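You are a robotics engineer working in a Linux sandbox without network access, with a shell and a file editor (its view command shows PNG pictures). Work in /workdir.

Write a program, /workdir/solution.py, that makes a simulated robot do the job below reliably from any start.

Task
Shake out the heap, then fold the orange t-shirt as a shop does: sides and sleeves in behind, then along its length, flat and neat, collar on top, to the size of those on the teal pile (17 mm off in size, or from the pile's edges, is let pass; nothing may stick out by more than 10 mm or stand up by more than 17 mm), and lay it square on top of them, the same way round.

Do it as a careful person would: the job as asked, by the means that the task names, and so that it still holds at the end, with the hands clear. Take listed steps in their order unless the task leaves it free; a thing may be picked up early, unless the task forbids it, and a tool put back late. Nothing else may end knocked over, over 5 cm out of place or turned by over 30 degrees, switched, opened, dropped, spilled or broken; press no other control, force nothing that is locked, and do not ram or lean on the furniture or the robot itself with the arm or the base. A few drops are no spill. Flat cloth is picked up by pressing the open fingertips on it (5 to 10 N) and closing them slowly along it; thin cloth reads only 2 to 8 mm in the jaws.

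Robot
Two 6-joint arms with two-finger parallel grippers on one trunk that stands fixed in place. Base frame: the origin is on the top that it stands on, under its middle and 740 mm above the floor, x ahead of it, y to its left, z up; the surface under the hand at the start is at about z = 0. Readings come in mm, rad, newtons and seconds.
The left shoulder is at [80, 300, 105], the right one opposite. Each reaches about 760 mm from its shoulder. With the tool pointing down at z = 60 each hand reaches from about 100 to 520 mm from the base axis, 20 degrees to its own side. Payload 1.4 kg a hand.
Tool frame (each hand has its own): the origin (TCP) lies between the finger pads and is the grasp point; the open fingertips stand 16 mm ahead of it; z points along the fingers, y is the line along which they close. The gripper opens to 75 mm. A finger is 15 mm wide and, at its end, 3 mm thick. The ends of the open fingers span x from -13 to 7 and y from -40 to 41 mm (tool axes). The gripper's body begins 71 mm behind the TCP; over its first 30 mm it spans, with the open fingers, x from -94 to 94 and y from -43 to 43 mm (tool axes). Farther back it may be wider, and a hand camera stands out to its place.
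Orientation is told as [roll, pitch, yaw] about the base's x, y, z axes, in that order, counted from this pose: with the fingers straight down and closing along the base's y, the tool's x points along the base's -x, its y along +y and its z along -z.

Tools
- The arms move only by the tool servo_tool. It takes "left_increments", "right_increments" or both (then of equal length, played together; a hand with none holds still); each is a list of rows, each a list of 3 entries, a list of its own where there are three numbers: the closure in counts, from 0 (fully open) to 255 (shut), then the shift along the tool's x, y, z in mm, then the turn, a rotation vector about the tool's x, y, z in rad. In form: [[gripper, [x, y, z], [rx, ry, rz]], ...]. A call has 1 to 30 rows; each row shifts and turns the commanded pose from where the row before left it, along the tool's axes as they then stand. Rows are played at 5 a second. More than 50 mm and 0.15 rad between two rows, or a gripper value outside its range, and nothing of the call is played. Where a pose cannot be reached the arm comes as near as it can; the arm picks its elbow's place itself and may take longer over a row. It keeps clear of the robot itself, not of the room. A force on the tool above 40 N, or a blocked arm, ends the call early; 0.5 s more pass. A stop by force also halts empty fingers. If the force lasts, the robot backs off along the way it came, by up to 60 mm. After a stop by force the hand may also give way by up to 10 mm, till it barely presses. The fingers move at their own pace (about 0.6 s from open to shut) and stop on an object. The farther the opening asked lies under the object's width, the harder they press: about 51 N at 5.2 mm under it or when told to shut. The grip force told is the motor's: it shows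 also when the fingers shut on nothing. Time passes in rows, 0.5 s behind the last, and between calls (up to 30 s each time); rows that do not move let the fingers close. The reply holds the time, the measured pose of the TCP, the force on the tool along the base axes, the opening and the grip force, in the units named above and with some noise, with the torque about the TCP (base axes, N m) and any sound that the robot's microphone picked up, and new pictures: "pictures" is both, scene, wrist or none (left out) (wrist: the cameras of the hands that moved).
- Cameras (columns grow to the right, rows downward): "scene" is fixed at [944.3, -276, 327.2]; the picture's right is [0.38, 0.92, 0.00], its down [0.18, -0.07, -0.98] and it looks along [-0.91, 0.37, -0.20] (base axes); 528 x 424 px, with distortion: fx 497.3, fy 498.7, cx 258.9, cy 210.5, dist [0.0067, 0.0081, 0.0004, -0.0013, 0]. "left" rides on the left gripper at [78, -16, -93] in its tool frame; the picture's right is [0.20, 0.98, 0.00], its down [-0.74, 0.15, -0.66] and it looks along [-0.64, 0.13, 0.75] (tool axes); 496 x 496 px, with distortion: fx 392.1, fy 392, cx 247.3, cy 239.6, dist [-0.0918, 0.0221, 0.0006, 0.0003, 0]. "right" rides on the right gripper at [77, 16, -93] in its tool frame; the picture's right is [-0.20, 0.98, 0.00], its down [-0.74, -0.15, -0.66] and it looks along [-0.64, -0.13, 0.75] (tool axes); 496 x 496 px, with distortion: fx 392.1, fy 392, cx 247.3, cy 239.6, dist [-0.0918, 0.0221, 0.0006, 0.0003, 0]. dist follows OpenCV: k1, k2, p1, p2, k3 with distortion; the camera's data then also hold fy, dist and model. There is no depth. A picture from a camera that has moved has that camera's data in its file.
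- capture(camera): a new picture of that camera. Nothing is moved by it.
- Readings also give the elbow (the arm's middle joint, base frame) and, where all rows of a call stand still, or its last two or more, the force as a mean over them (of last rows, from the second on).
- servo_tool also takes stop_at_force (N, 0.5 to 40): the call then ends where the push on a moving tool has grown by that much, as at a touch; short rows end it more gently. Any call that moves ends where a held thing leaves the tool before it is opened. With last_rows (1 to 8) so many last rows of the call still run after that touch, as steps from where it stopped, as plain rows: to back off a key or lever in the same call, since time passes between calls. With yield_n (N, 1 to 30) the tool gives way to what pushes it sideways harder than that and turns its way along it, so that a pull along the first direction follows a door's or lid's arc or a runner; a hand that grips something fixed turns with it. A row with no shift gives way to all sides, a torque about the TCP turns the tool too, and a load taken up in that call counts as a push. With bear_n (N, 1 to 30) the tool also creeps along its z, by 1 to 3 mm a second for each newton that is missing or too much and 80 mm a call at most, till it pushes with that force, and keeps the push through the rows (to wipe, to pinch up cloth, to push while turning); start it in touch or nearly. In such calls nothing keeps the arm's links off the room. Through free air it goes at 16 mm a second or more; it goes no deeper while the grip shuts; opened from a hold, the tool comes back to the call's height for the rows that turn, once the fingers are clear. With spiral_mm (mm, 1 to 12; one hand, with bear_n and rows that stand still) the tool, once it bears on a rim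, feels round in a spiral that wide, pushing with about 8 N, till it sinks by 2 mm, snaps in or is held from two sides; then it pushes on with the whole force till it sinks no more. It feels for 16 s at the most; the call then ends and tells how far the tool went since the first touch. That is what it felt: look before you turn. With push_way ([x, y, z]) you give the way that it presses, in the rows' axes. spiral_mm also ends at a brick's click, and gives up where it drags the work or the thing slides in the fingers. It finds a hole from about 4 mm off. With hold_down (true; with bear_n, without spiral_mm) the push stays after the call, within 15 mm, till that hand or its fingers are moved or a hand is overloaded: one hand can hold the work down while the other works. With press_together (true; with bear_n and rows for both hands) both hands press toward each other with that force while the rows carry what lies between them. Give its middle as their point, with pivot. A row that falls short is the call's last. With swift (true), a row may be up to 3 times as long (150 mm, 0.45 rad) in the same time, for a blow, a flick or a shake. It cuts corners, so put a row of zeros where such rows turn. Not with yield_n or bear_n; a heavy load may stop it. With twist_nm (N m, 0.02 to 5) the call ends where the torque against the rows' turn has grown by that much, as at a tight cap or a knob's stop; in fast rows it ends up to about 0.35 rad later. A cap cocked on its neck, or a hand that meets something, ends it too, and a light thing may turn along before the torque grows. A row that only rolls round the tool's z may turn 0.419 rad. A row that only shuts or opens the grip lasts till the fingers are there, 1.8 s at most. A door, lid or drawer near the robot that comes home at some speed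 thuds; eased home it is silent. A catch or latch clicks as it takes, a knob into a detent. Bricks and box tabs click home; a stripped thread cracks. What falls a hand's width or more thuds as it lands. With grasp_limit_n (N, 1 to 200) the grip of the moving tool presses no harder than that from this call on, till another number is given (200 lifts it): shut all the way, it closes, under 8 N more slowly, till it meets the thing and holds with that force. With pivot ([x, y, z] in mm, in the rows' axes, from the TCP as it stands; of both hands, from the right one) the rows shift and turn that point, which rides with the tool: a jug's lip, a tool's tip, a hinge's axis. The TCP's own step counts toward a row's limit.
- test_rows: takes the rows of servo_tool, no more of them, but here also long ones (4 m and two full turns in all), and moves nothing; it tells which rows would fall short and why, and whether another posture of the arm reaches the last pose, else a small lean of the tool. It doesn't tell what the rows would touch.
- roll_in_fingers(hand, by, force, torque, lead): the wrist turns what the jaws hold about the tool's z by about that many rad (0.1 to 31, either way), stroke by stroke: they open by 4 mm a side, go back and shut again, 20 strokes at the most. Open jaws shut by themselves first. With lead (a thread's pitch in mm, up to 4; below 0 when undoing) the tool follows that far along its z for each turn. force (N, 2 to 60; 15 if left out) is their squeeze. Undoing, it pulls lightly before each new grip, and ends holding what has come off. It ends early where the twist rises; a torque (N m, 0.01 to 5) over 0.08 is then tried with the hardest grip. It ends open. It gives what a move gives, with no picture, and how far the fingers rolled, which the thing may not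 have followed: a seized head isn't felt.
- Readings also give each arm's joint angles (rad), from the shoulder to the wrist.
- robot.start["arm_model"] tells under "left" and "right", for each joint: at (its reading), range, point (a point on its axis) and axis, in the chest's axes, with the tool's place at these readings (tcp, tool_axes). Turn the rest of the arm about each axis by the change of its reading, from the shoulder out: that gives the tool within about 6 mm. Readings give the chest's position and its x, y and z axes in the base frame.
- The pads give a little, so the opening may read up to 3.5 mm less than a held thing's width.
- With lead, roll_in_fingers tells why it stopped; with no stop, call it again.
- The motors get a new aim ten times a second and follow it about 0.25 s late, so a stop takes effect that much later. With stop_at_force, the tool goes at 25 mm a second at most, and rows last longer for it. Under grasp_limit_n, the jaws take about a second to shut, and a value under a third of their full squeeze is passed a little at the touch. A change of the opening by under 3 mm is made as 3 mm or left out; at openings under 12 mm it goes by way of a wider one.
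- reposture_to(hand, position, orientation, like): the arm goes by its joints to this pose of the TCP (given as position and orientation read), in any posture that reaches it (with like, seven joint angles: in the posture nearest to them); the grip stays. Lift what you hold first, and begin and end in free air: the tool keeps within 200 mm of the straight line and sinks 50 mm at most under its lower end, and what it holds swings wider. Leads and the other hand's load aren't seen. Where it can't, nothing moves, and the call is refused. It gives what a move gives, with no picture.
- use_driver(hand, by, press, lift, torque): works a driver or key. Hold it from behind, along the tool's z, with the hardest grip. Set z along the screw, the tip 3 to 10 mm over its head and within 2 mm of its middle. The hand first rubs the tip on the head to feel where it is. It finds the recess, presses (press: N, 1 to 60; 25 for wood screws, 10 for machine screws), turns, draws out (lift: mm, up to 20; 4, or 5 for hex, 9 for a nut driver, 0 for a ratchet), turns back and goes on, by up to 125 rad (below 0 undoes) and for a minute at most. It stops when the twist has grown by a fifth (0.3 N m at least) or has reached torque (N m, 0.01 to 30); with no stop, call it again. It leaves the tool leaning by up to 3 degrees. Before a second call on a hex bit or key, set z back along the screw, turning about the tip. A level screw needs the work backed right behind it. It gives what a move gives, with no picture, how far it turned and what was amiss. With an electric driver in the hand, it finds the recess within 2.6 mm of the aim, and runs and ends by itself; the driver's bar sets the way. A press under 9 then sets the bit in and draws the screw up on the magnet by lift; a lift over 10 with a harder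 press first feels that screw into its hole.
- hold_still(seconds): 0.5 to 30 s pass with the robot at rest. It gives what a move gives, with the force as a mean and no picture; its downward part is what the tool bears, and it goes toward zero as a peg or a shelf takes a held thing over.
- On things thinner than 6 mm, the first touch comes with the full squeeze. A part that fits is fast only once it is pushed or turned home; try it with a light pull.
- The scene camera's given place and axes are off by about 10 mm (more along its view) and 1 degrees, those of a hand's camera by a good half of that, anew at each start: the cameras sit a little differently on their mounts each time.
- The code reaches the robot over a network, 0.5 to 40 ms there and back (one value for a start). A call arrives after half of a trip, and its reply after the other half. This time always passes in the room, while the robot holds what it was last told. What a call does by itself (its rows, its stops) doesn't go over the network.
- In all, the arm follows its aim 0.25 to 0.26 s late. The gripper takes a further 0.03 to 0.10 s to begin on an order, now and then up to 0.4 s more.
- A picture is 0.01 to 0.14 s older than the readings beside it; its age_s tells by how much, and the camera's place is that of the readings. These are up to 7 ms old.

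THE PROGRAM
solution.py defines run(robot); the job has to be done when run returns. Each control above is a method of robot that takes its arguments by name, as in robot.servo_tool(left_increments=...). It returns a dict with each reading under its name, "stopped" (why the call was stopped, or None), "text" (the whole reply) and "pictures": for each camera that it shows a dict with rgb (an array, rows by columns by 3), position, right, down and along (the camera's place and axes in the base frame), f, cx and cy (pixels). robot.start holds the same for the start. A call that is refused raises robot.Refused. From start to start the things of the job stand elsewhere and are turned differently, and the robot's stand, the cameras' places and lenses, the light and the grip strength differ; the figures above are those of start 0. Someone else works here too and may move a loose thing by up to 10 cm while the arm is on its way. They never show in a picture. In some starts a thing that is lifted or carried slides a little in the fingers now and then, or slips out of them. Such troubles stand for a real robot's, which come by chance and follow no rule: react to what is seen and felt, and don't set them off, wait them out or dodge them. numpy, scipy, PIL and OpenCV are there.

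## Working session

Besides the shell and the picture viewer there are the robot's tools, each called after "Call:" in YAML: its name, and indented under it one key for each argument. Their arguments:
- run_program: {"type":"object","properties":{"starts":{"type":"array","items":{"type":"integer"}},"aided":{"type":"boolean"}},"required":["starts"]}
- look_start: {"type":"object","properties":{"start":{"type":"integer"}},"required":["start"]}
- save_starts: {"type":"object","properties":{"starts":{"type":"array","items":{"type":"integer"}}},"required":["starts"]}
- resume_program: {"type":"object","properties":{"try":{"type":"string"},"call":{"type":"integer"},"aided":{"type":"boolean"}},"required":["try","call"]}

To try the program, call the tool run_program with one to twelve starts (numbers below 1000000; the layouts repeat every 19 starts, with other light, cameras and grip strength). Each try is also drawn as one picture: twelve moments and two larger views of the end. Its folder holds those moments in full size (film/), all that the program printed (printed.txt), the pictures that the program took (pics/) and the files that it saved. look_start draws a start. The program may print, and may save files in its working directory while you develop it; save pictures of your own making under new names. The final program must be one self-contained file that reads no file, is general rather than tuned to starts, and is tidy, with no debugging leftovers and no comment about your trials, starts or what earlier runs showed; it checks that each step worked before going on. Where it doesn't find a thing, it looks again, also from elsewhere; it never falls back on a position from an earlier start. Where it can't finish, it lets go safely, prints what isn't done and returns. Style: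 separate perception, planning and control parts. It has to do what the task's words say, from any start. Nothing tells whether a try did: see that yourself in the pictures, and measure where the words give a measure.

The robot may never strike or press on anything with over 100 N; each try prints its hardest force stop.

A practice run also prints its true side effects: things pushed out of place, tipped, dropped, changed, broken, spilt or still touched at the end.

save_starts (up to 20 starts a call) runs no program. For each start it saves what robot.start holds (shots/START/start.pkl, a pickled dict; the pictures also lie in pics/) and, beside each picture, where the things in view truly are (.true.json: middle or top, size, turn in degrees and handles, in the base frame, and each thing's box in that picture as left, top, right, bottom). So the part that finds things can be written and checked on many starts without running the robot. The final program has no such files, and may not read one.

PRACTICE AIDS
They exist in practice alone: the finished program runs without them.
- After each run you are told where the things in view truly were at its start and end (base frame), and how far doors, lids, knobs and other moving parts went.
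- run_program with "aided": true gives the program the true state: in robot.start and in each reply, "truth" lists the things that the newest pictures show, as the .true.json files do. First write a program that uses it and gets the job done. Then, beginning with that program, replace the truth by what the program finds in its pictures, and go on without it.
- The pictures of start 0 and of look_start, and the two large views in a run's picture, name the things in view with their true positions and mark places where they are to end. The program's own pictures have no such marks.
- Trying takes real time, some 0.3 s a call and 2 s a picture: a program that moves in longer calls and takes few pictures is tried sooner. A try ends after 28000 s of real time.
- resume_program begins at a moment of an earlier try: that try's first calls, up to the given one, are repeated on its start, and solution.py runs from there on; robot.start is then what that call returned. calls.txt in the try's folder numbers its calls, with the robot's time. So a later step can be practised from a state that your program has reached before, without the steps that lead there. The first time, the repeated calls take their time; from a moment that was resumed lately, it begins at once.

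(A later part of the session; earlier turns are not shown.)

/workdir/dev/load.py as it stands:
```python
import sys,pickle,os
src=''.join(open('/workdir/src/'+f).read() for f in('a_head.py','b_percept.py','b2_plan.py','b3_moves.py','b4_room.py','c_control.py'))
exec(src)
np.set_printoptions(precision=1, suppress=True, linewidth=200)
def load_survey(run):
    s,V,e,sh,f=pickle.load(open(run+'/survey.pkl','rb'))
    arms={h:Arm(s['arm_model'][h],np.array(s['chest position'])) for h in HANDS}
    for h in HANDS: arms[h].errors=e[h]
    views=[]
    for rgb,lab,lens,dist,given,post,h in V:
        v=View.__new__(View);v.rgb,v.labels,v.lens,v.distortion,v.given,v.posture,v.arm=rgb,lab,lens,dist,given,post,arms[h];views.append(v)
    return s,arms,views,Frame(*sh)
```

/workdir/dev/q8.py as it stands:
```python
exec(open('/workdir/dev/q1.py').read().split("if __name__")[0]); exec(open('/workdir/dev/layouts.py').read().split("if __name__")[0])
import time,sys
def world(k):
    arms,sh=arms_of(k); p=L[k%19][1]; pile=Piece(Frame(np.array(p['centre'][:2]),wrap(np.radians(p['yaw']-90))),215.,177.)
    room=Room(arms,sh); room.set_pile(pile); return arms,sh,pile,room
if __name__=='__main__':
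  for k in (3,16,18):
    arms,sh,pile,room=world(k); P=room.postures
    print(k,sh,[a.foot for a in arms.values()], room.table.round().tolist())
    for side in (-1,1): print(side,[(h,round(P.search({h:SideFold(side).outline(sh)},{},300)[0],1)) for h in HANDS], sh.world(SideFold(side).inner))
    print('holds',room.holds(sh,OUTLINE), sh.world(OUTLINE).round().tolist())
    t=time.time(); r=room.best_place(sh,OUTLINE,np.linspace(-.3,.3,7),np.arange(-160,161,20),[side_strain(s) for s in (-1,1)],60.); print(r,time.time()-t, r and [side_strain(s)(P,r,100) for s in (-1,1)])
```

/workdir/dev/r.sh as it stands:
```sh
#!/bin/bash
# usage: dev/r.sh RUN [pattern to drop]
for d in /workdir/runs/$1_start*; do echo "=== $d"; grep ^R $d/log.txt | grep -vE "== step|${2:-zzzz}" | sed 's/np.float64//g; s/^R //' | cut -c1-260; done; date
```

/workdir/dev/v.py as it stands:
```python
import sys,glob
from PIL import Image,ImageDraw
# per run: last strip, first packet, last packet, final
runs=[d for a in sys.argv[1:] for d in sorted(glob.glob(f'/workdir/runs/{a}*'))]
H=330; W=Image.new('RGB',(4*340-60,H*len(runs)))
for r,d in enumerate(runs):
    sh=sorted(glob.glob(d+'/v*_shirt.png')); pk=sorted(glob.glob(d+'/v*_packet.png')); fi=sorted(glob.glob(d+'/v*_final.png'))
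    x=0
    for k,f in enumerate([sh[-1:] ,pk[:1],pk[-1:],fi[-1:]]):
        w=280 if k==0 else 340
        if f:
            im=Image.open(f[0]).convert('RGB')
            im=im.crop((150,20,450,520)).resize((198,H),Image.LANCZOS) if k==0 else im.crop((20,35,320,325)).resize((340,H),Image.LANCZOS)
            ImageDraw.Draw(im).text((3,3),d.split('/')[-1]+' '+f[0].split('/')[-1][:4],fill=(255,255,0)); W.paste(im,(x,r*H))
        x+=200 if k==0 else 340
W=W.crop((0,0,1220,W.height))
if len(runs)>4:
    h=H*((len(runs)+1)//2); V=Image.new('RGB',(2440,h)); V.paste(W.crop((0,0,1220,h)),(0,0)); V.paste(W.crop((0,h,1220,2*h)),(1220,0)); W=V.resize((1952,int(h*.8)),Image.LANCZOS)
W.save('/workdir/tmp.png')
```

```bash
cd /workdir; cat dev/q16.py; cat dev/q1.py | head -30; dev/r.sh 046 'plan|sleeve|pinch|height' | cut -c1-230 | head -220
```

```text
exec(open('/workdir/dev/q8.py').read().split("if __name__=='__main__':\n  for k in (3")[0])
arms,sh,pile,room=world(49)
for q in ([1.888,-0.604,2.704,0.894,2.084,-1.025],[2.058,-0.483,2.7,0.946,2.22,-0.721]):
    b=Body(arms['right'],np.array(q))
    D=np.linalg.norm(b.balls[12:,None]-b.balls[:8],axis=2)-Body.RADII[12:,None]-Body.RADII[:8]
    for k in np.argsort(D.ravel())[:5]:
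        i,j=np.unravel_index(k,D.shape); print(i+12,j,D[i,j].round(),b.balls[i+12].round(),b.balls[j].round())
    D=np.linalg.norm(b.balls[4:,None]-Postures.POLE[:,:3],axis=2)-Body.RADII[4:,None]-30
    i,j=np.unravel_index(D.argmin(),D.shape); print('pole',i+4,D.min().round(),b.balls[i+4].round(),Postures.POLE[j], b.tool[:,0])
exec(open('/workdir/dev/load.py').read())
np.set_printoptions(precision=2)
def arms_of(k):
    s,e,sh,f=pickle.load(open(f'/workdir/cache/{k}.pkl','rb'))
    arms={h:Arm(s['arm_model'][h],np.array(s['chest position'])) for h in HANDS}
    for h in HANDS: arms[h].errors=e[h]
    return arms,Frame(*sh)
if __name__=='__main__':
  for k,strip in ((14,Piece(Frame(np.array([297,-31.]),.04),431,182)),(6,Piece(Frame(np.array([313,-39.]),-.11),430,186)),(17,Piece(Frame(np.array([294,-4.]),-.04),435,182))):
    arms,_=arms_of(k); P=Postures(arms)
    c,q,fl=P.search(CollarFold(strip).outline(),{})
    print(k,c,fl)
    for h in HANDS:
        b=Body(arms[h],q[h]); print(h,q[h],b.tip, 'tool x',b.tool[:,0])
        if h=='left': print(np.c_[b.balls,Body.RADII].round()[[3,7,8,11,12,13,14,15,16,17,18,19]].astype(int).tolist())
  print(arms['left'].limits)
=== /workdir/runs/046_start22
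calibrated (260,-503,0.80) 0.31
pile 52 (250,54,0.75) 213x176 [([2.0, 2.0], -1.2), ([-8.0, 1.0], -3.2)]
shirt 65 (258,-502,0.80) [] 
  shirt own [[434, 166, 2], [433, -167, 2], [86, -252, 3], [87, 253, 3]] neck [-1.  1.] top 10.0 open 1.0
slide 65 (410,-347,0.80) -> (430,-347,0.80) {'left': ([177.0, 126.0], 0.0), 'right': ([-142.0, -126.0], 0.0)}
shirt 84 (267,-500,0.79) [] 
  shirt own [[434, 167, 2], [433, -165, 2], [86, -251, 3], [87, 253, 3]] neck [-1.  0.] top 9.0 open 1.0
shirt 130 (269,-485,0.71) [-1, 1] [(-85, 84), (-84, 84), (-84, 80), (-78, 78), (-71, 82), (-64, 86), (-54, 82)]
  shirt own [[400, 73, 6], [398, -36, 13], [67, 57, 11], [74, -74, 18]] neck [-3.  1.] top 25.0 open 0.46
strip (419,-348,0.75) 431x169
slide 130 (419,-348,0.75) -> (369,-298,0.30) {'right': ([-132.0, 44.0], 0.0)}
shirt 145 (182,-376,0.36) [-1, 1] [(-76, 88), (-78, 92), (-82, 82), (-84, 72), (-86, 68), (-82, 68), (-75, 68)]
  shirt own [[414, 53, 5], [409, -54, 13], [83, 61, 12], [77, -70, 19]] neck [ 9. 12.] top 25.0 open 0.47
strip (384,-303,0.31) 433x170
slide 145 (384,-303,0.31) -> (359,-303,0.31) {'right': ([-132.0, 45.0], 0.0)}
shirt 160 (175,-374,0.35) [-1, 1] [(-80, 92), (-80, 88), (-82, 78), (-82, 72), (-85, 70), (-82, 68), (-78, 64)]
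  shirt own [[416, 51, 6], [408, -55, 13], [79, 60, 12], [76, -72, 19]] neck [4. 8.] top 25.0 open 0.47
strip (376,-304,0.31) 436x170
slide 160 (376,-304,0.31) -> (376,-329,0.31) {'right': ([0.0, -45.0], 0.0)}
shirt 175 (169,-389,0.34) [-1, 1] [(-74, 94), (-78, 94), (-82, 82), (-85, 72), (-84, 70), (-81, 70), (-71, 70)]
  shirt own [[415, 56, 6], [410, -51, 13], [88, 62, 12], [79, -70, 18]] neck [12. 13.] top 25.0 open 0.47
strip (374,-318,0.29) 430x170
  nip 180 True [3.0, 1.9]
packet 191 (509,-281,3.55) 215x180
  packet own [[-67, -64, 5], [-61, 43, 12], [-29, -50, 24], [52, -5, 7]] neck [-96.   1.] top 44.0 open 0.26
packet 202 (510,-280,3.49) 213x180
  packet own [[-69, -66, 5], [-61, 41, 11], [-31, -48, 18], [49, -4, 5]] neck [-100.    3.] top 41.0 open 0.26
slide 202 (510,-280,3.49) -> (510,-280,6.13) None
slide 202 (510,-280,3.49) -> (510,-280,4.81) {'right': ([0.0, 0.0], (1.4))}
packet 215 (515,-260,4.71) 218x182
  packet own [[-67, -64, 5], [-61, 40, 12], [-29, -49, 18], [50, -4, 5]] neck [-98.   1.] top 39.0 open 0.26
slide 215 (515,-260,4.71) -> (485,-260,6.06) {'right': ([0.0, 0.0], (1.4))}
packet 228 (485,-257,5.90) 218x180
  packet own [[-68, -60, 5], [-61, 44, 12], [-29, -45, 18], [49, 1, 5]] neck [-100.    3.] top 38.0 open 0.26
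pile 237 (249,54,0.75) 213x176 [([2.0, 1.0], -1.1), ([-8.0, 1.0], -3.1)]
packet 244 (485,-257,5.90) 218x178
  packet own [[-68, -60, 5], [-61, 44, 12], [-29, -46, 18], [49, 0, 5]] neck [-100.    3.] top 38.0 open 0.26
  scoop 249 True [4.6, 7.0] {'left': (0.4), 'right': (0.20000000000000007)}
pile 259 (250,54,0.75) 215x176 [([2.0, 2.0], -1.1), ([-8.0, 2.0], -3.1)]
packet 266 (480,-261,5.94) 218x183
  packet own [[-66, -56, 5], [-59, 50, 12], [-32, -43, 21], [48, 1, 5]] neck [-100.    7.] top 38.0 open 0.26
  scoop 271 True [7.0, 8.1] {'left': (0.4), 'right': (0.20000000000000007)}
FAIL 277 move<slip_out<lay_on_pile None ["left hand out of reach, approached as far as the arm can: row 11 (row 11: the arm would meet the robot's body; short by 28.0 mm and 0.087 rad)"]
anchor 278 right {'left'} [-0.4  0.8  0.4] ght_joint angles: [0.367, 0.579, 0.0, 1.318, 1.417, 0.475, -0.269]|right_elbow: [214.1, -241.0, 326.0]|chest position: [0.1, 0.0, 104.9]|chest axes: [[1.0, 0.0, 0.0], [0.0, 1.0, 0.0], [0.
anchor 280 left {'left'} [0. 0. 0.] 0]|right_elbow: [43.9, -292.0, 365.8]|right joints allow a turn about the tool's z of: [2.094, -2.094]|chest position: [0.1, 0.0, 104.9]|chest axes: [[1.0, 0.0, 0.0], [0.0, 1.0, 0.0], [0.0, 0.0,
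anchor 286 left set() [ 0.4 -0.4 -0.6] ght_joint angles: [-0.45, -0.145, 0.0, 1.593, 1.396, 1.567, -0.002]|right_elbow: [43.9, -292.0, 365.8]|chest position: [0.1, 0.0, 104.9]|chest axes: [[1.0, 0.0, 0.0], [0.0, 1.0, 0.0], [0.0, 0
FINAL box u -114.5 112.0 v -99.0 85.5 rect [-1. -7.] [186. 223.] -1.6 sides [(-87, 84), (-93, 81), (-99, 84), (-97, 85), (-91, 81), (-85, 73)] ends [(-102, 107), (-99, 109), (-102, 110)]
  final own [[-61, -70, 47], [-50, 42, 53], [-32, -46, 62], [46, -7, 49]] neck [-103.    1.] top 77.0 open 0.26
=== /workdir/runs/046_start23
calibrated (90,-33,0.01) 0.35
pile 59 (262,482,-0.32) 213x179 [([-5.0, -1.0], -0.7), ([-13.0, -6.0], -2.7)]
shirt 70 (90,-33,0.01) [] 
  shirt own [[432, 166, 2], [433, -167, 2], [87, -254, 3], [85, 250, 3]] neck [-2. -2.] top 8.0 open 1.0
shirt 114 (88,-33,0.00) [-1, 1] [(-82, 90), (-84, 90), (-86, 88), (-88, 84), (-88, 86), (-86, 88), (-80, 88)]
  shirt own [[421, 68, 6], [413, -72, 6], [84, 58, 6], [84, -66, 18]] neck [2. 2.] top 24.0 open 0.5
strip (300,-31,-0.01) 435x174
  nip 119 True [3.1, 3.1]
packet 130 (441,-35,3.14) 223x184
  packet own [[-75, -71, 6], [-67, 69, 5], [-27, -54, 23], [7, 35, 9]] neck [-102.    0.] top 36.0 open 0.27
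packet 141 (439,-37,3.13) 220x186
  packet own [[-76, -72, 5], [-67, 69, 5], [-28, -52, 18], [5, 34, 8]] neck [-102.    0.] top 30.0 open 0.27
slide 141 (439,-37,3.13) -> (379,23,5.68) {'right': ([0.0, 0.0], (1.4))}
packet 156 (387,31,5.55) 225x186
  packet own [[-75, -73, 6], [-67, 67, 5], [-29, -55, 18], [5, 32, 7]] neck [-103.   -3.] top 29.0 open 0.28
pile 165 (259,483,-0.32) 216x177 [([-1.0, -1.0], -0.8), ([-9.0, -6.0], -2.8)]
packet 172 (387,31,5.56) 224x188
  packet own [[-75, -73, 6], [-67, 66, 5], [-29, -55, 18], [5, 32, 7]] neck [-103.   -3.] top 29.0 open 0.28
  scoop 177 True [5.8, 7.7] {'left': (0.8000000000000002), 'right': (-0.39999999999999997)}
FINAL box u -117.5 112.0 v -94.5 103.5 rect [-5. -0.] [198. 225.] -4.4 sides [(-91, 103), (-94, 102), (-93, 100), (-93, 97), (-91, 91), (-87, 85)] ends [(-107, 88), (-104, 103), (-108, 112)]
  final own [[-73, -67, 47], [-73, 71, 47], [-38, -47, 59], [0, 36, 47]] neck [-107.    4.] top 74.0 open 0.27
=== /workdir/runs/046_start31
calibrated (94,13,-0.11) 0.32
pile 59 (402,512,-0.27) 213x179 [([-2.0, -2.0], -1.4), ([-11.0, -6.0], -3.4)]
shirt 71 (95,14,-0.11) [] 
  shirt own [[433, 165, 2], [431, -168, 2], [85, -252, 3], [87, 252, 3]] neck [-3.  0.] top 8.0 open 1.0
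shirt 116 (92,34,-0.17) [-1, 1] [(-84, 90), (-88, 88), (-87, 88), (-90, 84), (-90, 86), (-89, 88), (-82, 88)]
  shirt own [[419, 66, 6], [417, -58, 6], [89, 45, 17], [84, -63, 15]] neck [1. 5.] top 25.0 open 0.52
strip (300,-2,-0.18) 438x176
  nip 121 True [3.0, 2.7]
packet 132 (439,-30,3.03) 221x187
  packet own [[-74, -68, 5], [-70, 55, 5], [-19, -45, 24], [33, -6, 15]] neck [-101.    0.] top 36.0 open 0.28
packet 143 (435,-34,3.01) 221x188
  packet own [[-74, -72, 6], [-71, 52, 5], [-20, -46, 22], [33, -8, 12]] neck [-99.  -0.] top 33.0 open 0.28
slide 143 (435,-34,3.01) -> (405,26,5.68) {'right': ([0.0, 0.0], (1.4))}
packet 158 (411,16,5.53) 220x186
  packet own [[-74, -73, 5], [-73, 49, 5], [-22, -48, 20], [31, -10, 12]] neck [-101.   -4.] top 33.0 open 0.28
pile 167 (400,513,-0.27) 215x177 [([1.0, -2.0], -1.3), ([-8.0, -6.0], -3.3)]
packet 174 (411,16,5.54) 220x187
  packet own [[-76, -73, 5], [-74, 49, 5], [-23, -48, 20], [30, -10, 12]] neck [-102.   -4.] top 33.0 open 0.28
  scoop 179 True [8.0, 8.0] {'left': (0.8000000000000002), 'right': (1.1102230246251565e-16)}
FINAL box u -114.5 118.0 v -96.0 105.0 rect [1. 4.] [193. 225.] -4.4 sides [(-75, 100), (-87, 105), (-85, 102), (-88, 99), (-91, 96), (-94, 87)] ends [(-99, 106), (-99, 113), (-107, 118)]
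  final own [[-64, -67, 47], [-61, 47, 48], [-24, -41, 64], [39, -13, 50]] neck [-98.  11.] top 72.0 open 0.28
=== /workdir/runs/046_start35
calibrated (357,-512,1.01) 0.34
pile 52 (221,75,1.06) 215x182 [([0.0, 2.0], -0.5), ([-13.0, -7.0], -3.5)]
shirt 63 (357,-512,1.01) [] 
  shirt own [[434, 169, 2], [433, -164, 2], [86, -249, 3], [88, 256, 3]] neck [-1.  3.] top 8.0 open 1.0
slide 63 (473,-328,1.01) -> (432,-308,1.11) {'left': ([177.0, 126.0], 0.0), 'right': ([-142.0, 126.0], 0.0)}
shirt 83 (348,-504,1.10) [] 
  shirt own [[434, 169, 2], [434, -163, 2], [87, -250, 2], [87, 253, 2]] neck [0. 3.] top 7.0 open 1.0
shirt 123 (336,-494,1.03) [-1, 1] [(-84, 84), (-82, 84), (-82, 82), (-76, 80), (-71, 82), (-67, 86), (-62, 88)]
  shirt own [[406, 76, 6], [409, -47, 5], [74, 71, 7], [79, -75, 23]] neck [-1.  4.] top 25.0 open 0.47
strip (438,-316,1.05) 434x166
slide 123 (438,-316,1.05) -> (363,-241,0.75) {'right': ([-44.0, 43.0], 0.0)}
shirt 138 (208,-396,0.68) [-1, 1] [(-89, 74), (-88, 76), (-84, 78), (-74, 80), (-74, 79), (-74, 79), (-70, 75)]
  shirt own [[418, 64, 6], [411, -57, 5], [80, 67, 7], [94, -78, 23]] neck [ 9. -4.] top 25.0 open 0.46
strip (375,-260,0.72) 431x164
slide 138 (375,-260,0.72) -> (350,-235,0.57) {'left': ([176.0, 0.0], 0.0), 'right': ([-140.0, 0.0], 0.0)}
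shirt 154 (180,-360,0.59) [-1, 1] [(-82, 84), (-82, 84), (-84, 79), (-82, 76), (-82, 72), (-80, 71), (-80, 69)]
  shirt own [[419, 56, 6], [414, -63, 5], [90, 70, 7], [91, -74, 22]] neck [13.  6.] top 24.0 open 0.46
strip (362,-240,0.57) 426x166
slide 154 (362,-240,0.57) -> (362,-265,0.57) {'left': ([173.0, 0.0], 0.0), 'right': ([-139.0, 0.0], 0.0)}
shirt 170 (186,-374,0.60) [-1, 1] [(-80, 84), (-82, 86), (-83, 82), (-82, 76), (-81, 72), (-82, 70), (-82, 66)]
  shirt own [[418, 53, 6], [413, -66, 5], [84, 72, 7], [83, -74, 22]] neck [6. 8.] top 25.0 open 0.47
strip (364,-255,0.57) 433x166
  nip 175 True [2.8, 2.5]
packet 186 (485,-180,3.74) 222x172
  packet own [[-63, -62, 6], [-57, 58, 4], [-35, -53, 24], [67, -8, 9]] neck [-105.   -6.] top 44.0 open 0.25
packet 197 (485,-180,3.75) 222x177
  packet own [[-63, -64, 6], [-58, 56, 5], [-36, -55, 21], [66, -8, 9]] neck [-105.   -8.] top 38.0 open 0.26
slide 197 (485,-180,3.75) -> (425,-180,5.96) {'right': ([0.0, 0.0], (1.1))}
packet 210 (433,-178,5.86) 229x174
  packet own [[-65, -59, 6], [-60, 59, 5], [-37, -52, 21], [64, -4, 9]] neck [-106.   -4.] top 39.0 open 0.26
pile 219 (221,75,1.05) 215x182 [([0.0, 2.0], -0.1), ([-13.0, -8.0], -3.1)]
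packet 226 (431,-178,5.82) 229x174
  packet own [[-61, -60, 6], [-60, 58, 5], [-34, -52, 21], [66, -1, 9]] neck [-104.   -7.] top 39.0 open 0.26
  scoop 231 True [5.0, 7.4] {'left': (1.1102230246251565e-16), 'right': (0.20000000000000007)}
pile 241 (221,74,1.05) 216x182 [([1.0, 2.0], -0.3), ([-12.0, -7.0], -3.3)]
packet 248 (424,-179,5.81) 226x182
  packet own [[-61, -62, 6], [-57, 57, 5], [-39, -54, 23], [64, -2, 9]] neck [-104.   -4.] top 40.0 open 0.26
  scoop 253 True [8.0, 8.6] {'left': (1.1102230246251565e-16), 'right': (0.20000000000000007)}
FINAL box u -119.0 110.5 v -106.5 81.0 rect [ -4. -12.] [189. 228.] 1.1 sides [(-96, 79), (-102, 79), (-106, 79), (-102, 79), (-91, 75), (-82, 72)] ends [(-111, 110), (-108, 109), (-101, 104)]
  final own [[-65, -65, 48], [-61, 49, 47], [-42, -61, 62], [55, -9, 49]] neck [-107.  -15.] top 76.0 open 0.26
=== /workdir/runs/046_start37
calibrated (346,-491,0.97) 0.35
pile 52 (216,94,0.72) 214x176 [([1.0, 2.0], -0.1), ([-9.0, 1.0], -3.1)]
shirt 60 (345,-491,0.97) [] 
  shirt own [[433, 167, 2], [433, -166, 2], [86, -252, 3], [87, 253, 3]] neck [-1.  2.] top 8.0 open 1.0
shirt 100 (336,-476,0.93) [-1, 1] [(-86, 84), (-86, 84), (-78, 82), (-82, 82), (-82, 81), (-82, 80), (-80, 76)]
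  shirt own [[409, 63, 6], [413, -49, 5], [65, 52, 5], [69, -48, 29]] neck [-1.  3.] top 34.0 open 0.48
strip (462,-313,0.93) 432x180
slide 100 (462,-313,0.93) -> (362,-263,0.48) {'right': ([-88.0, 25.0], 0.0)}
shirt 112 (189,-363,0.47) [-1, 1] [(-85, 84), (-83, 88), (-78, 83), (-80, 81), (-82, 79), (-82, 75), (-86, 71)]
  shirt own [[413, 58, 6], [414, -53, 5], [64, 53, 5], [67, -45, 28]] neck [-1.  4.] top 34.0 open 0.48
strip (374,-272,0.46) 435x178
slide 112 (374,-272,0.46) -> (399,-197,-0.44) {'left': ([-178.0, 49.0], 0.0)}
FAIL 114 move<descend<slide None ['left hand out of reach, approached as far as the arm can: row 1 (row 1: the arm would meet the other arm; short by 20.0 mm and 0.07 rad)']
anchor 116 left set() [-0.1 -0.4  0.4] ht_joint angles: [-0.438, -0.145, 0.0, 1.587, 1.417, 1.573, 0.014]|right_elbow: [43.8, -292.2, 365.9]|chest position: [0.0, -0.0, 105.0]|chest axes: [[1.0, 0.0, 0.0], [0.0, 1.0, 0.0], [0.0, 0
TROUBLE Trouble('the shirt does not lie as it should') 
=== /workdir/runs/046_start43
calibrated (76,0,0.04) 0.33
pile 59 (353,369,0.05) 214x179 [([-1.0, -3.0], -0.9), ([-11.0, -7.0], -2.9)]
shirt 73 (77,0,0.04) [] 
  shirt own [[432, 166, 2], [431, -167, 2], [84, -253, 3], [86, 253, 3]] neck [-3. -0.] top 8.0 open 1.0
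shirt 121 (70,15,-0.02) [-1, 1] [(-84, 84), (-86, 84), (-84, 84), (-84, 82), (-84, 84), (-82, 86), (-80, 86)]
  shirt own [[413, 65, 10], [425, -66, 6], [93, 64, 8], [82, -74, 20]] neck [4. 7.] top 24.0 open 0.5
strip (284,12,-0.01) 435x170
  nip 126 True [3.1, 3.5]
packet 139 (423,11,3.14) 224x178
  packet own [[-60, -63, 10], [-69, 68, 6], [-26, -51, 28], [15, 24, 5]] neck [-105.   -5.] top 42.0 open 0.27
packet 150 (423,13,3.15) 226x184
  packet own [[-62, -60, 6], [-68, 70, 6], [-28, -49, 23], [15, 26, 5]] neck [-104.   -1.] top 37.0 open 0.27
slide 150 (423,13,3.15) -> (393,13,5.84) {'right': ([0.0, 0.0], (1.4))}
packet 164 (398,24,5.71) 226x183
  packet own [[-61, -63, 6], [-69, 66, 6], [-29, -53, 22], [14, 21, 5]] neck [-105.   -7.] top 38.0 open 0.28
pile 173 (350,369,0.05) 215x179 [([2.0, -3.0], -1.1), ([-8.0, -7.0], -3.1)]
packet 180 (398,24,5.71) 225x183
  packet own [[-61, -63, 6], [-69, 65, 6], [-28, -53, 22], [14, 21, 5]] neck [-105.   -7.] top 38.0 open 0.28
  scoop 185 True [5.2, 7.0] {'left': (0.4), 'right': (1.1102230246251565e-16)}
pile 195 (350,369,0.05) 216x177 [([2.0, -3.0], -0.9), ([-8.0, -7.0], -2.9)]
packet 202 (397,26,5.73) 224x186
  packet own [[-58, -65, 6], [-64, 66, 6], [-31, -54, 24], [13, 20, 5]] neck [-106.   -7.] top 39.0 open 0.28
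  scoop 207 True [7.3, 8.4] {'left': (0.4), 'right': (1.1102230246251565e-16)}
FINAL box u -116.0 109.0 v -93.0 94.5 rect [-4.  1.] [188. 225.] 0.0 sides [(-90, 93), (-90, 93), (-93, 94), (-93, 90), (-91, 85), (-90, 81)] ends [(-107, 104), (-107, 109), (-105, 109)]
  final own [[-56, -65, 47], [-60, 66, 47], [-33, -53, 64], [13, 21, 46]] neck [-106.   -5.] top 72.0 open 0.27
=== /workdir/runs/046_start48
calibrated (97,-101,0.16) 0.31
pile 61 (302,386,-0.45) 211x176 [([0.0, 1.0], -1.3), ([-6.0, -7.0], -3.3)]
shirt 72 (98,-101,0.16) [] 
  shirt own [[431, 166, 2], [431, -168, 2], [85, -255, 3], [84, 250, 3]] neck [-3. -2.] top 8.0 open 1.0
slide 72 (312,-67,0.16) -> (312,-7,0.16) {'left': ([177.0, 126.0], 1.6), 'right': ([-142.0, 126.0], 1.6)}
shirt 94 (101,-51,0.16) [] 
  shirt own [[425, 168, 2], [431, -165, 2], [84, -254, 3], [86, 250, 2]] neck [-3. -1.] top 8.0 open 1.0
shirt 140 (91,-56,0.16) [-1, 1] [(-86, 86), (-86, 88), (-86, 86), (-84, 82), (-85, 84), (-85, 86), (-81, 86)]
  shirt own [[425, 59, 6], [414, -74, 6], [91, 65, 10], [80, -47, 11]] neck [ 6. -0.] top 29.0 open 0.5
strip (304,-21,0.16) 432x174
  nip 145 True [3.4, 3.4]
packet 156 (440,7,3.26) 222x180
  packet own [[-76, -53, 6], [-63, 79, 5], [-31, -51, 31], [46, -5, 5]] neck [-100.    2.] top 40.0 open 0.27
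packet 167 (435,2,3.25) 218x180
  packet own [[-78, -54, 6], [-63, 78, 5], [-31, -51, 27], [40, -7, 5]] neck [-100.    3.] top 36.0 open 0.26
slide 167 (435,2,3.25) -> (405,-28,5.67) {'right': ([0.0, 0.0], (1.4))}
packet 180 (391,-39,5.58) 220x181
  packet own [[-79, -60, 6], [-68, 71, 5], [-29, -55, 26], [38, -12, 5]] neck [-101.   -4.] top 36.0 open 0.27
pile 188 (298,388,-0.45) 215x174 [([4.0, 1.0], -1.4), ([-2.0, -7.0], -3.4)]
packet 196 (391,-37,5.58) 219x182
  packet own [[-77, -62, 6], [-67, 70, 5], [-28, -56, 26], [39, -13, 5]] neck [-100.   -6.] top 36.0 open 0.27
  scoop 201 True [8.0, 4.9] {'left': (0.8000000000000002), 'right': (-0.39999999999999997)}
pile 211 (298,388,-0.45) 214x174 [([4.0, 1.0], -1.2), ([-2.0, -7.0], -3.2)]
packet 219 (388,-28,5.62) 218x188
  packet own [[-80, -58, 6], [-66, 70, 5], [-33, -57, 26], [36, -11, 5]] neck [-100.   -5.] top 35.0 open 0.27
  scoop 224 True [7.2, 8.0] {'left': (0.8000000000000002), 'right': (-0.39999999999999997)}
FINAL box u -120.5 101.5 v -105.0 94.5 rect [-8. -3.] [197. 221.] 2.4 sides [(-105, 90), (-99, 91), (-96, 94), (-90, 94), (-82, 94), (-69, 94)] ends [(-116, 91), (-107, 101), (-113, 97)]
  final own [[-80, -62, 48], [-78, 69, 47], [-35, -54, 69], [27, -3, 46]] neck [-108.  -14.] top 74.0 open 0.27
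TROUBLE Trouble('the shirt does not lie square') 
=== /workdir/runs/046_start49
calibrated (99,-88,-0.00) 0.31
pile 61 (374,356,0.37) 215x179 [([0.0, -2.0], -1.3), ([-11.0, -8.0], -4.3)]
before [ 3.5 -0.7 -2.7] [-0.  0.  0. -0.  0. -0.]
anchor 65 left set() [ 0.3  0.3 -0.1] ht_joint angles: [-0.452, -0.164, 0.0, 1.609, 1.401, 1.573, 0.002]|right_elbow: [39.0, -289.9, 365.1]|chest position: [-0.0, 0.1, 105.1]|chest axes: [[1.0, 0.0, 0.0], [0.0, 1.0, 0.0], [0.0, 0.
parked [-2.5 -3.   0.3] [ 0.3 -0.2 -0.1  1.4 -0.4  0.3]
after [ 2.   2.3 -1.7] [-1.1 -0.1  0.6 -0.5  0.3 -1.7]
shirt 83 (99,-88,-0.00) [] 
  shirt own [[434, 167, 2], [433, -166, 2], [87, -250, 3], [88, 254, 3]] neck [-1.  2.] top 8.0 open 1.0
shirt 131 (95,-95,0.01) [-1, 1] [(-82, 90), (-84, 88), (-84, 86), (-86, 84), (-84, 84), (-86, 82), (-81, 82)]
  shirt own [[425, 64, 6], [410, -70, 10], [85, 66, 5], [86, -67, 13]] neck [ 5. 10.] top 23.0 open 0.5
strip (308,-92,-0.01) 438x174
slide 131 (308,-92,-0.01) -> (308,-92,-0.16) {'left': ([-143.0, 0.0], 1.6), 'right': ([179.0, 0.0], 1.6)}
shirt 144 (94,-75,-0.09) [-1, 1] [(-82, 88), (-86, 88), (-86, 86), (-88, 84), (-84, 84), (-84, 84), (-82, 82)]
```

```bash
cd /workdir; ls runs/046_start23 runs/046_start23/pics | head -60; ls shots | head; python3 - <<'E'
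import json,glob
f=sorted(glob.glob('/workdir/shots/*/pics/*scene.true.json')+glob.glob('/workdir/shots/*/*scene.true.json'))[0]
print(f); print(open(f).read()[:2500])
f=sorted(glob.glob('/workdir/runs/046_start23/pics/*.true.json'))
print(len(f))
if f: print(open(f[-1]).read()[:3000])
E
```

```text
runs/046_start23:
calls.txt
film
film.png
final.pkl
h197.pkl
h197.png
h209.pkl
h209.png
h221.pkl
h221.png
log.txt
pics
pile.pkl
printed.txt
solution.py
state1.pkl
state2.pkl
state3.pkl
state4.pkl
state5.pkl
state6.pkl
state7.pkl
v070_shirt.png
v114_shirt.png
v130_packet.png
v141_packet.png
v156_packet.png
v172_packet.png
v222_final.png
v_pile.png

runs/046_start23/pics:
000_left.json
000_left.png
000_right.json
000_right.png
000_scene.json
000_scene.png
003_left.json
003_left.png
003_right.json
003_right.png
006_left.json
006_left.png
006_right.json
006_right.png
008_left.json
008_left.png
008_right.json
008_right.png
012_left.json
012_left.png
016_right.json
016_right.png
019_right.json
019_right.png
022_right.json
022_right.png
024_right.json
0
1
10
100
1000
11
12
13
14
15
/workdir/shots/0/pics/000_scene.true.json
{"time_s": 0.0, "things": [{"name": "orange t-shirt", "centre": [287.0, 12.0, 2.0], "corners": [[547.0, 129.0, 2.0], [225.0, 282.0, 3.0], [124.0, -212.0, 3.0], [481.0, -197.0, 2.0]], "top_z": 8.0, "own_corners": [[547.0, 129.0, 2.0], [481.0, -197.0, 2.0], [124.0, -212.0, 3.0], [225.0, 282.0, 3.0]], "lies_open": 1.0, "neck": [88.0, 53.0, 2.0], "box": [103, 289, 462, 429]}, {"name": "folded teal t-shirt", "centre": [335.0, 462.0, 31.0], "size": [189.0, 229.0, 21.0], "yaw": 76.0, "tilt": 0, "foot_top_z": [21.0, 42.0], "box": [445, 275, 529, 325]}, {"name": "folded teal t-shirt", "centre": [326.0, 462.0, 10.0], "size": [189.0, 229.0, 21.0], "yaw": 74.0, "tilt": 0, "foot_top_z":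 [-2.0, 22.0], "box": [441, 286, 529, 335]}]}
0
```

```bash
cd /workdir; python3 dev/v.py 046_start23 046_start31 046_start35 046_start48; python3 dev/q16.py
```

```text
15 3 18.0 [  38. -176.   94.] [  54. -281.  105.]
13 3 19.0 [  33. -176.  155.] [  54. -281.  105.]
14 3 20.0 [  54. -162.  112.] [  54. -281.  105.]
15 1 30.0 [  38. -176.   94.] [  60. -230.    0.]
15 2 39.0 [  38. -176.   94.] [  60. -300.   35.]
pole 12 73.0 [   9. -146.  183.] [ -2.8   0.  200.   30. ] [ 0.88 -0.34  0.32]
13 3 16.0 [  15. -180.  144.] [  51. -282.  105.]
14 3 17.0 [  42. -167.  105.] [  51. -282.  105.]
15 3 20.0 [  27. -178.   84.] [  51. -282.  105.]
15 1 24.0 [  27. -178.   84.] [  60. -230.    0.]
18 3 32.0 [  91. -202.  151.] [  51. -282.  105.]
pole 12 79.0 [ -18. -152.  165.] [  0.56   0.   160.    30.  ] [ 0.81 -0.43  0.4 ]
```

View /workdir/tmp.png

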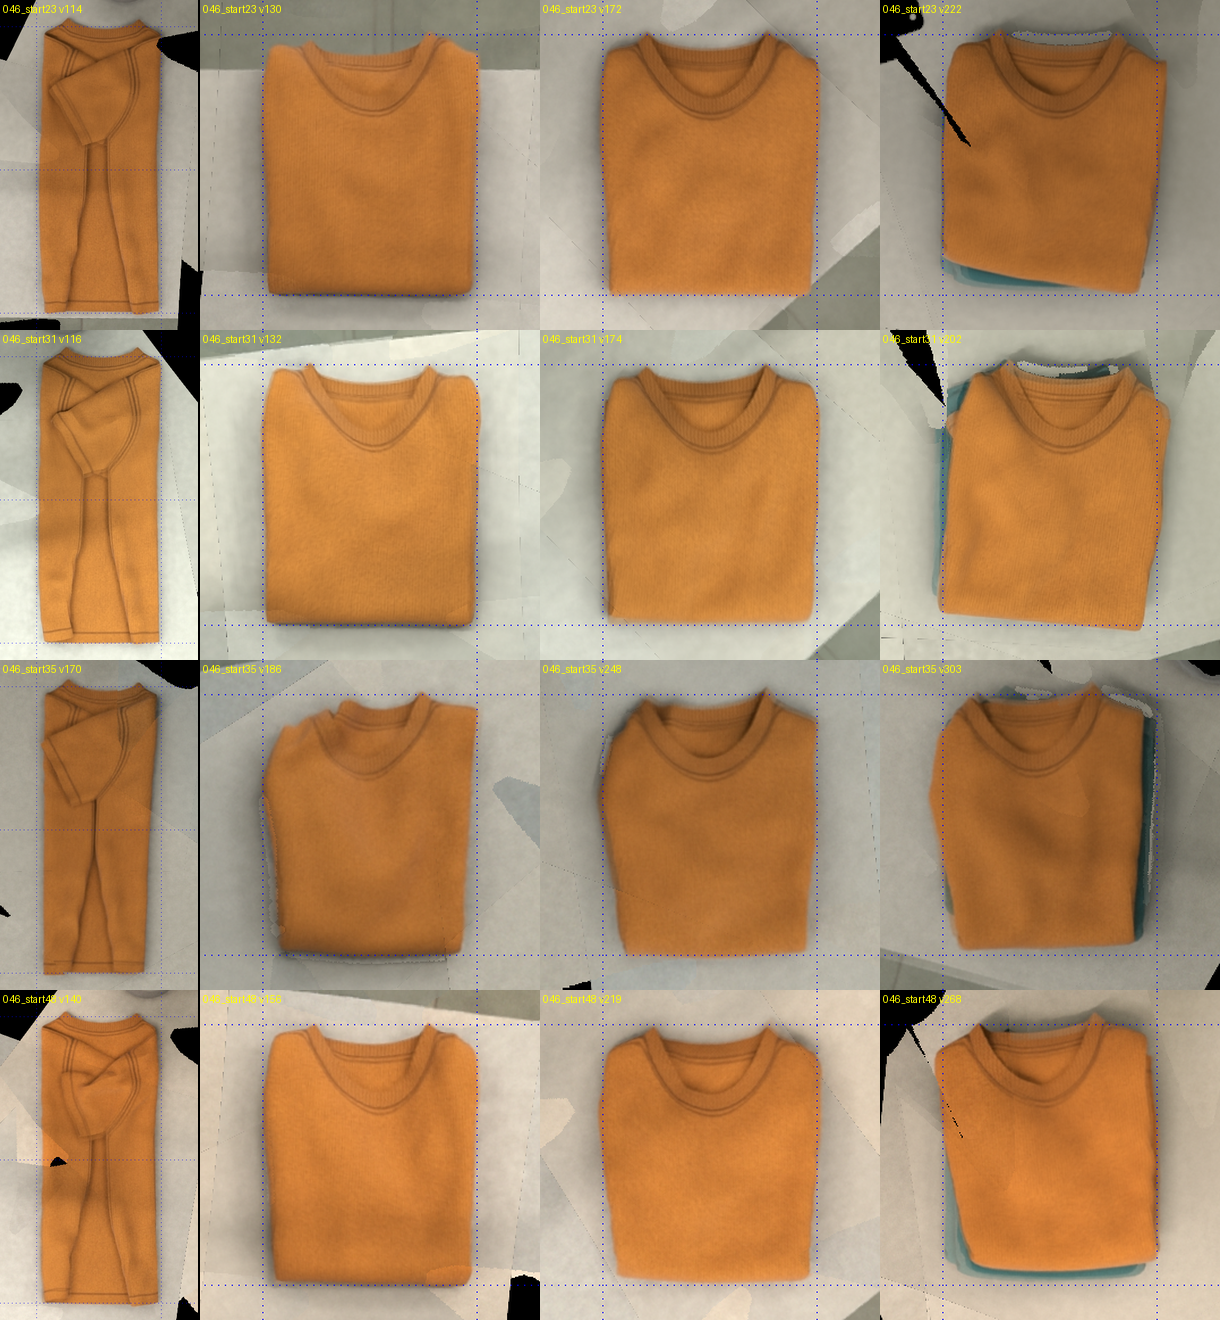

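```bash
cd /workdir; cp -r src src_bak_ctx10; cat dev/ed.py dev/load.py; dev/r.sh 046 'sleeve|pinch|height|own' | sed -n '/start49/,$p' | cut -c1-230 | grep -vE "^anchor" | head -150
```

```text
def sub(f,a,b,n=1):
    f='/workdir/src/'+f; s=open(f).read(); assert s.count(a)>=1,(f,a); open(f,'w').write(s.replace(a,b) if n==0 else s.replace(a,b,n))
def between(f,a,b,new):
    f='/workdir/src/'+f; s=open(f).read(); i=s.index(a); j=s.index(b,i) if b else len(s); open(f,'w').write(s[:i]+new+s[j:])
import sys,pickle,os
src=''.join(open('/workdir/src/'+f).read() for f in('a_head.py','b_percept.py','b2_plan.py','b3_moves.py','b4_room.py','c_control.py'))
exec(src)
np.set_printoptions(precision=1, suppress=True, linewidth=200)
def load_survey(run):
    s,V,e,sh,f=pickle.load(open(run+'/survey.pkl','rb'))
    arms={h:Arm(s['arm_model'][h],np.array(s['chest position'])) for h in HANDS}
    for h in HANDS: arms[h].errors=e[h]
    views=[]
    for rgb,lab,lens,dist,given,post,h in V:
        v=View.__new__(View);v.rgb,v.labels,v.lens,v.distortion,v.given,v.posture,v.arm=rgb,lab,lens,dist,given,post,arms[h];views.append(v)
    return s,arms,views,Frame(*sh)
=== /workdir/runs/046_start49
calibrated (99,-88,-0.00) 0.31
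pile 61 (374,356,0.37) 215x179 [([0.0, -2.0], -1.3), ([-11.0, -8.0], -4.3)]
before [ 3.5 -0.7 -2.7] [-0.  0.  0. -0.  0. -0.]
parked [-2.5 -3.   0.3] [ 0.3 -0.2 -0.1  1.4 -0.4  0.3]
after [ 2.   2.3 -1.7] [-1.1 -0.1  0.6 -0.5  0.3 -1.7]
shirt 83 (99,-88,-0.00) [] 
  plan ['fold_side', 'run'] 8 ['right']
  plan ['fold_side', 'run'] 5 []
shirt 131 (95,-95,0.01) [-1, 1] [(-82, 90), (-84, 88), (-84, 86), (-86, 84), (-84, 84), (-86, 82), (-81, 82)]
strip (308,-92,-0.01) 438x174
slide 131 (308,-92,-0.01) -> (308,-92,-0.16) {'left': ([-143.0, 0.0], 1.6), 'right': ([179.0, 0.0], 1.6)}
  plan ['slide', 'slide_to'] 1 ['left']
shirt 144 (94,-75,-0.09) [-1, 1] [(-82, 88), (-86, 88), (-86, 86), (-88, 84), (-84, 84), (-84, 84), (-82, 82)]
strip (309,-95,-0.10) 432x172
  plan ['fold_in_half', 'run'] 31 []
FAIL 146 move<descend<nip None ["right hand out of reach, approached as far as the arm can: row 3 (row 3: the arm would meet the robot's body; short by 4.0 mm and 0.035 rad)"]
  nip 146 False [35.9, 35.9]
FAIL 147 move<slip_out<fold_in_half None ["right hand out of reach, approached as far as the arm can: row 1 (row 1: the arm would meet the robot's body; short by 6.0 mm and 0.07 rad)"]
shirt 158 (95,-76,-0.09) [-1, 1] [(-82, 88), (-84, 88), (-86, 86), (-88, 84), (-84, 84), (-85, 84), (-84, 80)]
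strip (308,-95,-0.10) 435x174
  plan ['fold_in_half', 'run'] 31 []
FAIL 160 move<descend<nip None ["right hand out of reach, approached as far as the arm can: row 3 (row 3: the arm would meet the robot's body; short by 8.0 mm and 0.052 rad)"]
  nip 160 False [35.9, 35.9]
FAIL 161 move<slip_out<fold_in_half None ["right hand out of reach, approached as far as the arm can: row 6 (row 6: the arm would meet the robot's body; short by 3.0 mm and 0.052 rad)"]
shirt 172 (95,-76,-0.09) [-1, 1] [(-82, 88), (-84, 88), (-86, 85), (-88, 84), (-84, 83), (-86, 81), (-82, 79)]
strip (309,-96,-0.11) 434x174
  plan ['fold_in_half', 'run'] 31 []
FAIL 174 move<descend<nip None ["right hand out of reach, approached as far as the arm can: row 3 (row 3: the arm would meet the robot's body; short by 5.0 mm and 0.035 rad)"]
  nip 174 False [35.9, 35.7]
FAIL 175 move<slip_out<fold_in_half None ["right hand out of reach, approached as far as the arm can: row 1 (row 1: the arm would meet the robot's body; short by 4.0 mm and 0.035 rad)"]
TROUBLE Trouble('the shoulders could not be taken') 
=== /workdir/runs/046_start52
calibrated (131,-166,0.04) 0.31
pile 57 (388,286,0.13) 216x182 [([-2.0, 1.0], 0.6), ([-14.0, -7.0], -2.4)]
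shirt 69 (131,-166,0.04) [] 
slide 69 (348,-157,0.04) -> (328,-16,0.14) {'left': ([177.0, 126.0], 1.6), 'right': ([-142.0, 126.0], 1.6)}
  plan ['slide', 'slide_to'] 8 ['right']
shirt 88 (121,-51,0.13) [] 
  plan ['fold_side', 'run'] 6 ['right']
  plan ['fold_side', 'run'] 5 []
shirt 132 (118,-44,0.13) [-1, 1] [(-78, 86), (-78, 84), (-80, 82), (-82, 79), (-84, 81), (-86, 85), (-84, 87)]
strip (326,-17,0.11) 434x162
  plan ['fold_in_half', 'run'] 19 []
  nip 137 True [3.4, 3.1]
packet 148 (463,0,3.25) 218x174
packet 159 (460,6,3.28) 219x176
slide 159 (460,6,3.28) -> (430,-54,5.99) {'right': ([0.0, 0.0], (1.4))}
  plan ['slide', 'slide_to'] 3 ['right']
packet 172 (426,-49,5.88) 222x176
pile 180 (389,286,0.13) 215x180 [([-2.0, 1.0], 0.8), ([-15.0, -7.0], -2.2)]
packet 188 (424,-47,5.89) 222x176
  plan ['lay_on_pile', 'run'] 23 []
  scoop 193 True [7.1, 7.8] {'left': (0.20000000000000007), 'right': (1.1102230246251565e-16)}
FINAL box u -114.5 106.0 v -94.5 88.5 rect [-4. -3.] [183. 220.] 0.0 sides [(-91, 84), (-94, 88), (-94, 82), (-94, 82), (-91, 79), (-90, 76)] ends [(-104, 103), (-99, 106), (-104, 103)]
=== /workdir/runs/046_start54
calibrated (355,-511,1.00) 0.33
pile 52 (219,78,1.05) 215x182 [([-1.0, -1.0], 0.1), ([-14.0, -11.0], -2.9)]
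shirt 60 (355,-511,1.01) [] 
slide 60 (471,-328,1.01) -> (432,-308,0.91) {'left': ([177.0, 126.0], 0.0), 'right': ([-142.0, 126.0], 0.0)}
  plan ['slide', 'slide_to'] 9 []
shirt 74 (313,-490,0.92) [] 
  plan ['fold_side', 'run'] 11 ['right']
  plan ['fold_side', 'run'] 10 []
shirt 114 (302,-486,0.89) [-1, 1] [(-82, 84), (-84, 84), (-84, 82), (-83, 82), (-82, 84), (-82, 84), (-81, 84)]
strip (436,-320,0.89) 436x166
slide 114 (436,-320,0.89) -> (361,-270,0.59) {'right': ([-89.0, 43.0], 0.0)}
  plan ['slide', 'slide_to'] 1 []
shirt 126 (200,-391,0.54) [-1, 1] [(-84, 80), (-84, 84), (-84, 84), (-82, 86), (-82, 84), (-84, 82), (-84, 80)]
strip (377,-284,0.54) 438x168
slide 126 (377,-284,0.54) -> (352,-259,0.39) {'right': ([-89.0, 44.0], 0.0)}
  plan ['slide', 'slide_to'] 0 []
shirt 139 (170,-350,0.41) [-1, 1] [(-82, 86), (-82, 86), (-83, 84), (-82, 84), (-82, 84), (-82, 84), (-82, 82)]
strip (362,-264,0.40) 436x166
  plan ['fold_in_half', 'run'] 65 ['right']
  nip 144 True [3.6, 3.7]
packet 155 (493,-206,3.56) 220x178
packet 166 (492,-208,3.55) 220x180
slide 166 (492,-208,3.55) -> (432,-238,6.45) None
slide 166 (492,-208,3.55) -> (462,-223,5.00) {'right': ([0.0, 0.0], (1.4))}
  plan ['slide', 'slide_to'] 2 ['right']
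packet 179 (472,-213,4.83) 222x180
slide 179 (472,-213,4.83) -> (412,-213,5.89) {'right': ([0.0, 0.0], (1.4))}
  plan ['slide', 'slide_to'] 0 []
packet 194 (431,-212,5.68) 224x179
slide 194 (431,-212,5.68) -> (431,-242,6.32) {'right': ([0.0, 0.0], (1.4))}
  plan ['slide', 'slide_to'] 0 []
packet 207 (421,-235,6.22) 224x178
pile 216 (219,77,1.05) 215x182 [([-1.0, -1.0], -0.1), ([-14.0, -11.0], -3.1)]
packet 221 (421,-236,6.24) 223x180
  plan ['lay_on_pile', 'run'] 29 ['left']
  scoop 226 True [7.5, 6.3] {'left': (1.1102230246251565e-16), 'right': (0.20000000000000007)}
FAIL 232 move<slip_out<lay_on_pile None ["left hand out of reach, approached as far as the arm can: row 9 (row 9: the arm would meet the robot's body; short by 5.0 mm and 0.035 rad)"]
FINAL box u -117.5 107.5 v -97.5 99.0 rect [-5.  1.] [196. 225.] 0.0 sides [(-87, 96), (-91, 97), (-97, 99), (-94, 97), (-87, 88), (-79, 84)] ends [(-102, 106), (-104, 107), (-104, 106)]
=== /workdir/runs/046_start55
calibrated (79,-2,0.00) 0.39
pile 59 (346,419,-0.32) 217x180 [([-2.0, -2.0], 0.3), ([-9.0, -7.0], -2.7)]
shirt 71 (79,-1,0.00) [] 
  plan ['fold_side', 'run'] 9 ['left']
  plan ['fold_side', 'run'] 13 []
shirt 116 (75,-1,-0.00) [-1, 1] [(-82, 92), (-84, 92), (-86, 88), (-87, 84), (-89, 86), (-89, 88), (-83, 88)]
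strip (290,-0,-0.02) 434x176
  plan ['fold_in_half', 'run'] 16 []
  nip 121 True [2.7, 3.1]
packet 132 (433,-2,3.16) 228x186
packet 145 (432,-5,3.14) 225x184
slide 145 (432,-5,3.14) -> (372,25,5.68) {'right': ([0.0, 0.0], (1.4))}
  plan ['slide', 'slide_to'] 1 ['right']
packet 160 (378,24,5.55) 225x186
pile 169 (343,420,-0.32) 222x180 [([2.0, -2.0], 0.1), ([-6.0, -7.0], -2.9)]
packet 174 (378,25,5.56) 222x184
  plan ['lay_on_pile', 'run'] 31 []
  scoop 179 True [7.0, 7.8] {'left': (0.8000000000000002), 'right': (1.1102230246251565e-16)}
FINAL box u -114.5 113.5 v -99.0 96.0 rect [ 0. -2.] [195. 227.] -0.8 sides [(-93, 94), (-96, 96), (-99, 96), (-97, 94), (-93, 91), (-91, 87)] ends [(-108, 110), (-99, 113), (-99, 112)]
=== /workdir/runs/046_start56
calibrated (345,-492,0.97) 0.32
pile 52 (215,94,0.72) 216x177 [([1.0, 2.0], -0.3), ([-9.0, 1.0], -3.3)]
shirt 63 (345,-492,0.97) [] 
  plan ['fold_side', 'run'] 18 ['right']
  plan ['fold_side', 'run'] 10 []
shirt 104 (333,-489,0.94) [-1, 1] [(-82, 90), (-84, 88), (-82, 84), (-81, 78), (-82, 76), (-80, 76), (-77, 74)]
strip (460,-317,0.92) 433x174
slide 104 (460,-317,0.92) -> (360,-242,0.47) {'right': ([-88.0, 47.0], 0.0)}
  plan ['slide', 'slide_to'] 1 []
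shirt 119 (179,-345,0.46) [-1, 1] [(-86, 86), (-85, 86), (-81, 84), (-79, 80), (-81, 76), (-81, 74), (-81, 70)]
strip (373,-252,0.44) 432x172
slide 119 (373,-252,0.44) -> (423,-152,-0.31) {'right': ([-132.0, 23.0], 0.0)}
  plan ['slide', 'slide_to'] 1 ['right']
shirt 134 (222,-109,-0.26) [-1, 1] [(-86, 90), (-86, 88), (-86, 80), (-84, 76), (-80, 80), (-72, 86), (-60, 14)]
strip (419,-159,-0.25) 426x178
slide 134 (419,-159,-0.25) -> (419,-184,-0.40) {'left': ([-139.0, 0.0], 0.0), 'right': ([173.0, 0.0], 0.0)}
  plan ['slide', 'slide_to'] 11 []
shirt 147 (226,-107,-0.32) [-1, 1] [(-86, 88), (-86, 88), (-81, 84), (-79, 82), (-78, 78), (-75, 80), (-71, 80)]
strip (420,-171,-0.32) 432x174
  plan ['fold_in_half', 'run'] 42 []
  TEAL MOVED 150 move<nip<fold_in_half [ 1. -3.]
  nip 152 True [0.0, 3.6]
  TEAL MOVED 153 move<slip_out<fold_in_half [2. 8.]
shirt 161 (222,-113,-0.31) [-1, 1] [(-86, 90), (-88, 88), (-84, 84), (-80, 84), (-76, 80), (-76, 82), (-70, 82)]
strip (418,-173,-0.30) 434x176
  plan ['fold_in_half', 'run'] 42 []
  TEAL MOVED 164 move<nip<fold_in_half [ 0. -2.]
  TEAL MOVED 165 move<nip<fold_in_half [-1.  2.]
  nip 166 True [0.0, 3.6]
  TEAL MOVED 167 move<slip_out<fold_in_half [2. 8.]
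shirt 178 (219,-117,-0.29) [-1, 1] [(-88, 88), (-90, 88), (-84, 84), (-80, 82), (-76, 80), (-76, 80), (-71, 80)]
strip (417,-176,-0.28) 436x178
  plan ['fold_in_half', 'run'] 43 []
  TEAL MOVED 182 move<nip<fold_in_half [ 1. -3.]
  TEAL MOVED 183 move<nip<fold_in_half [0. 3.]
```

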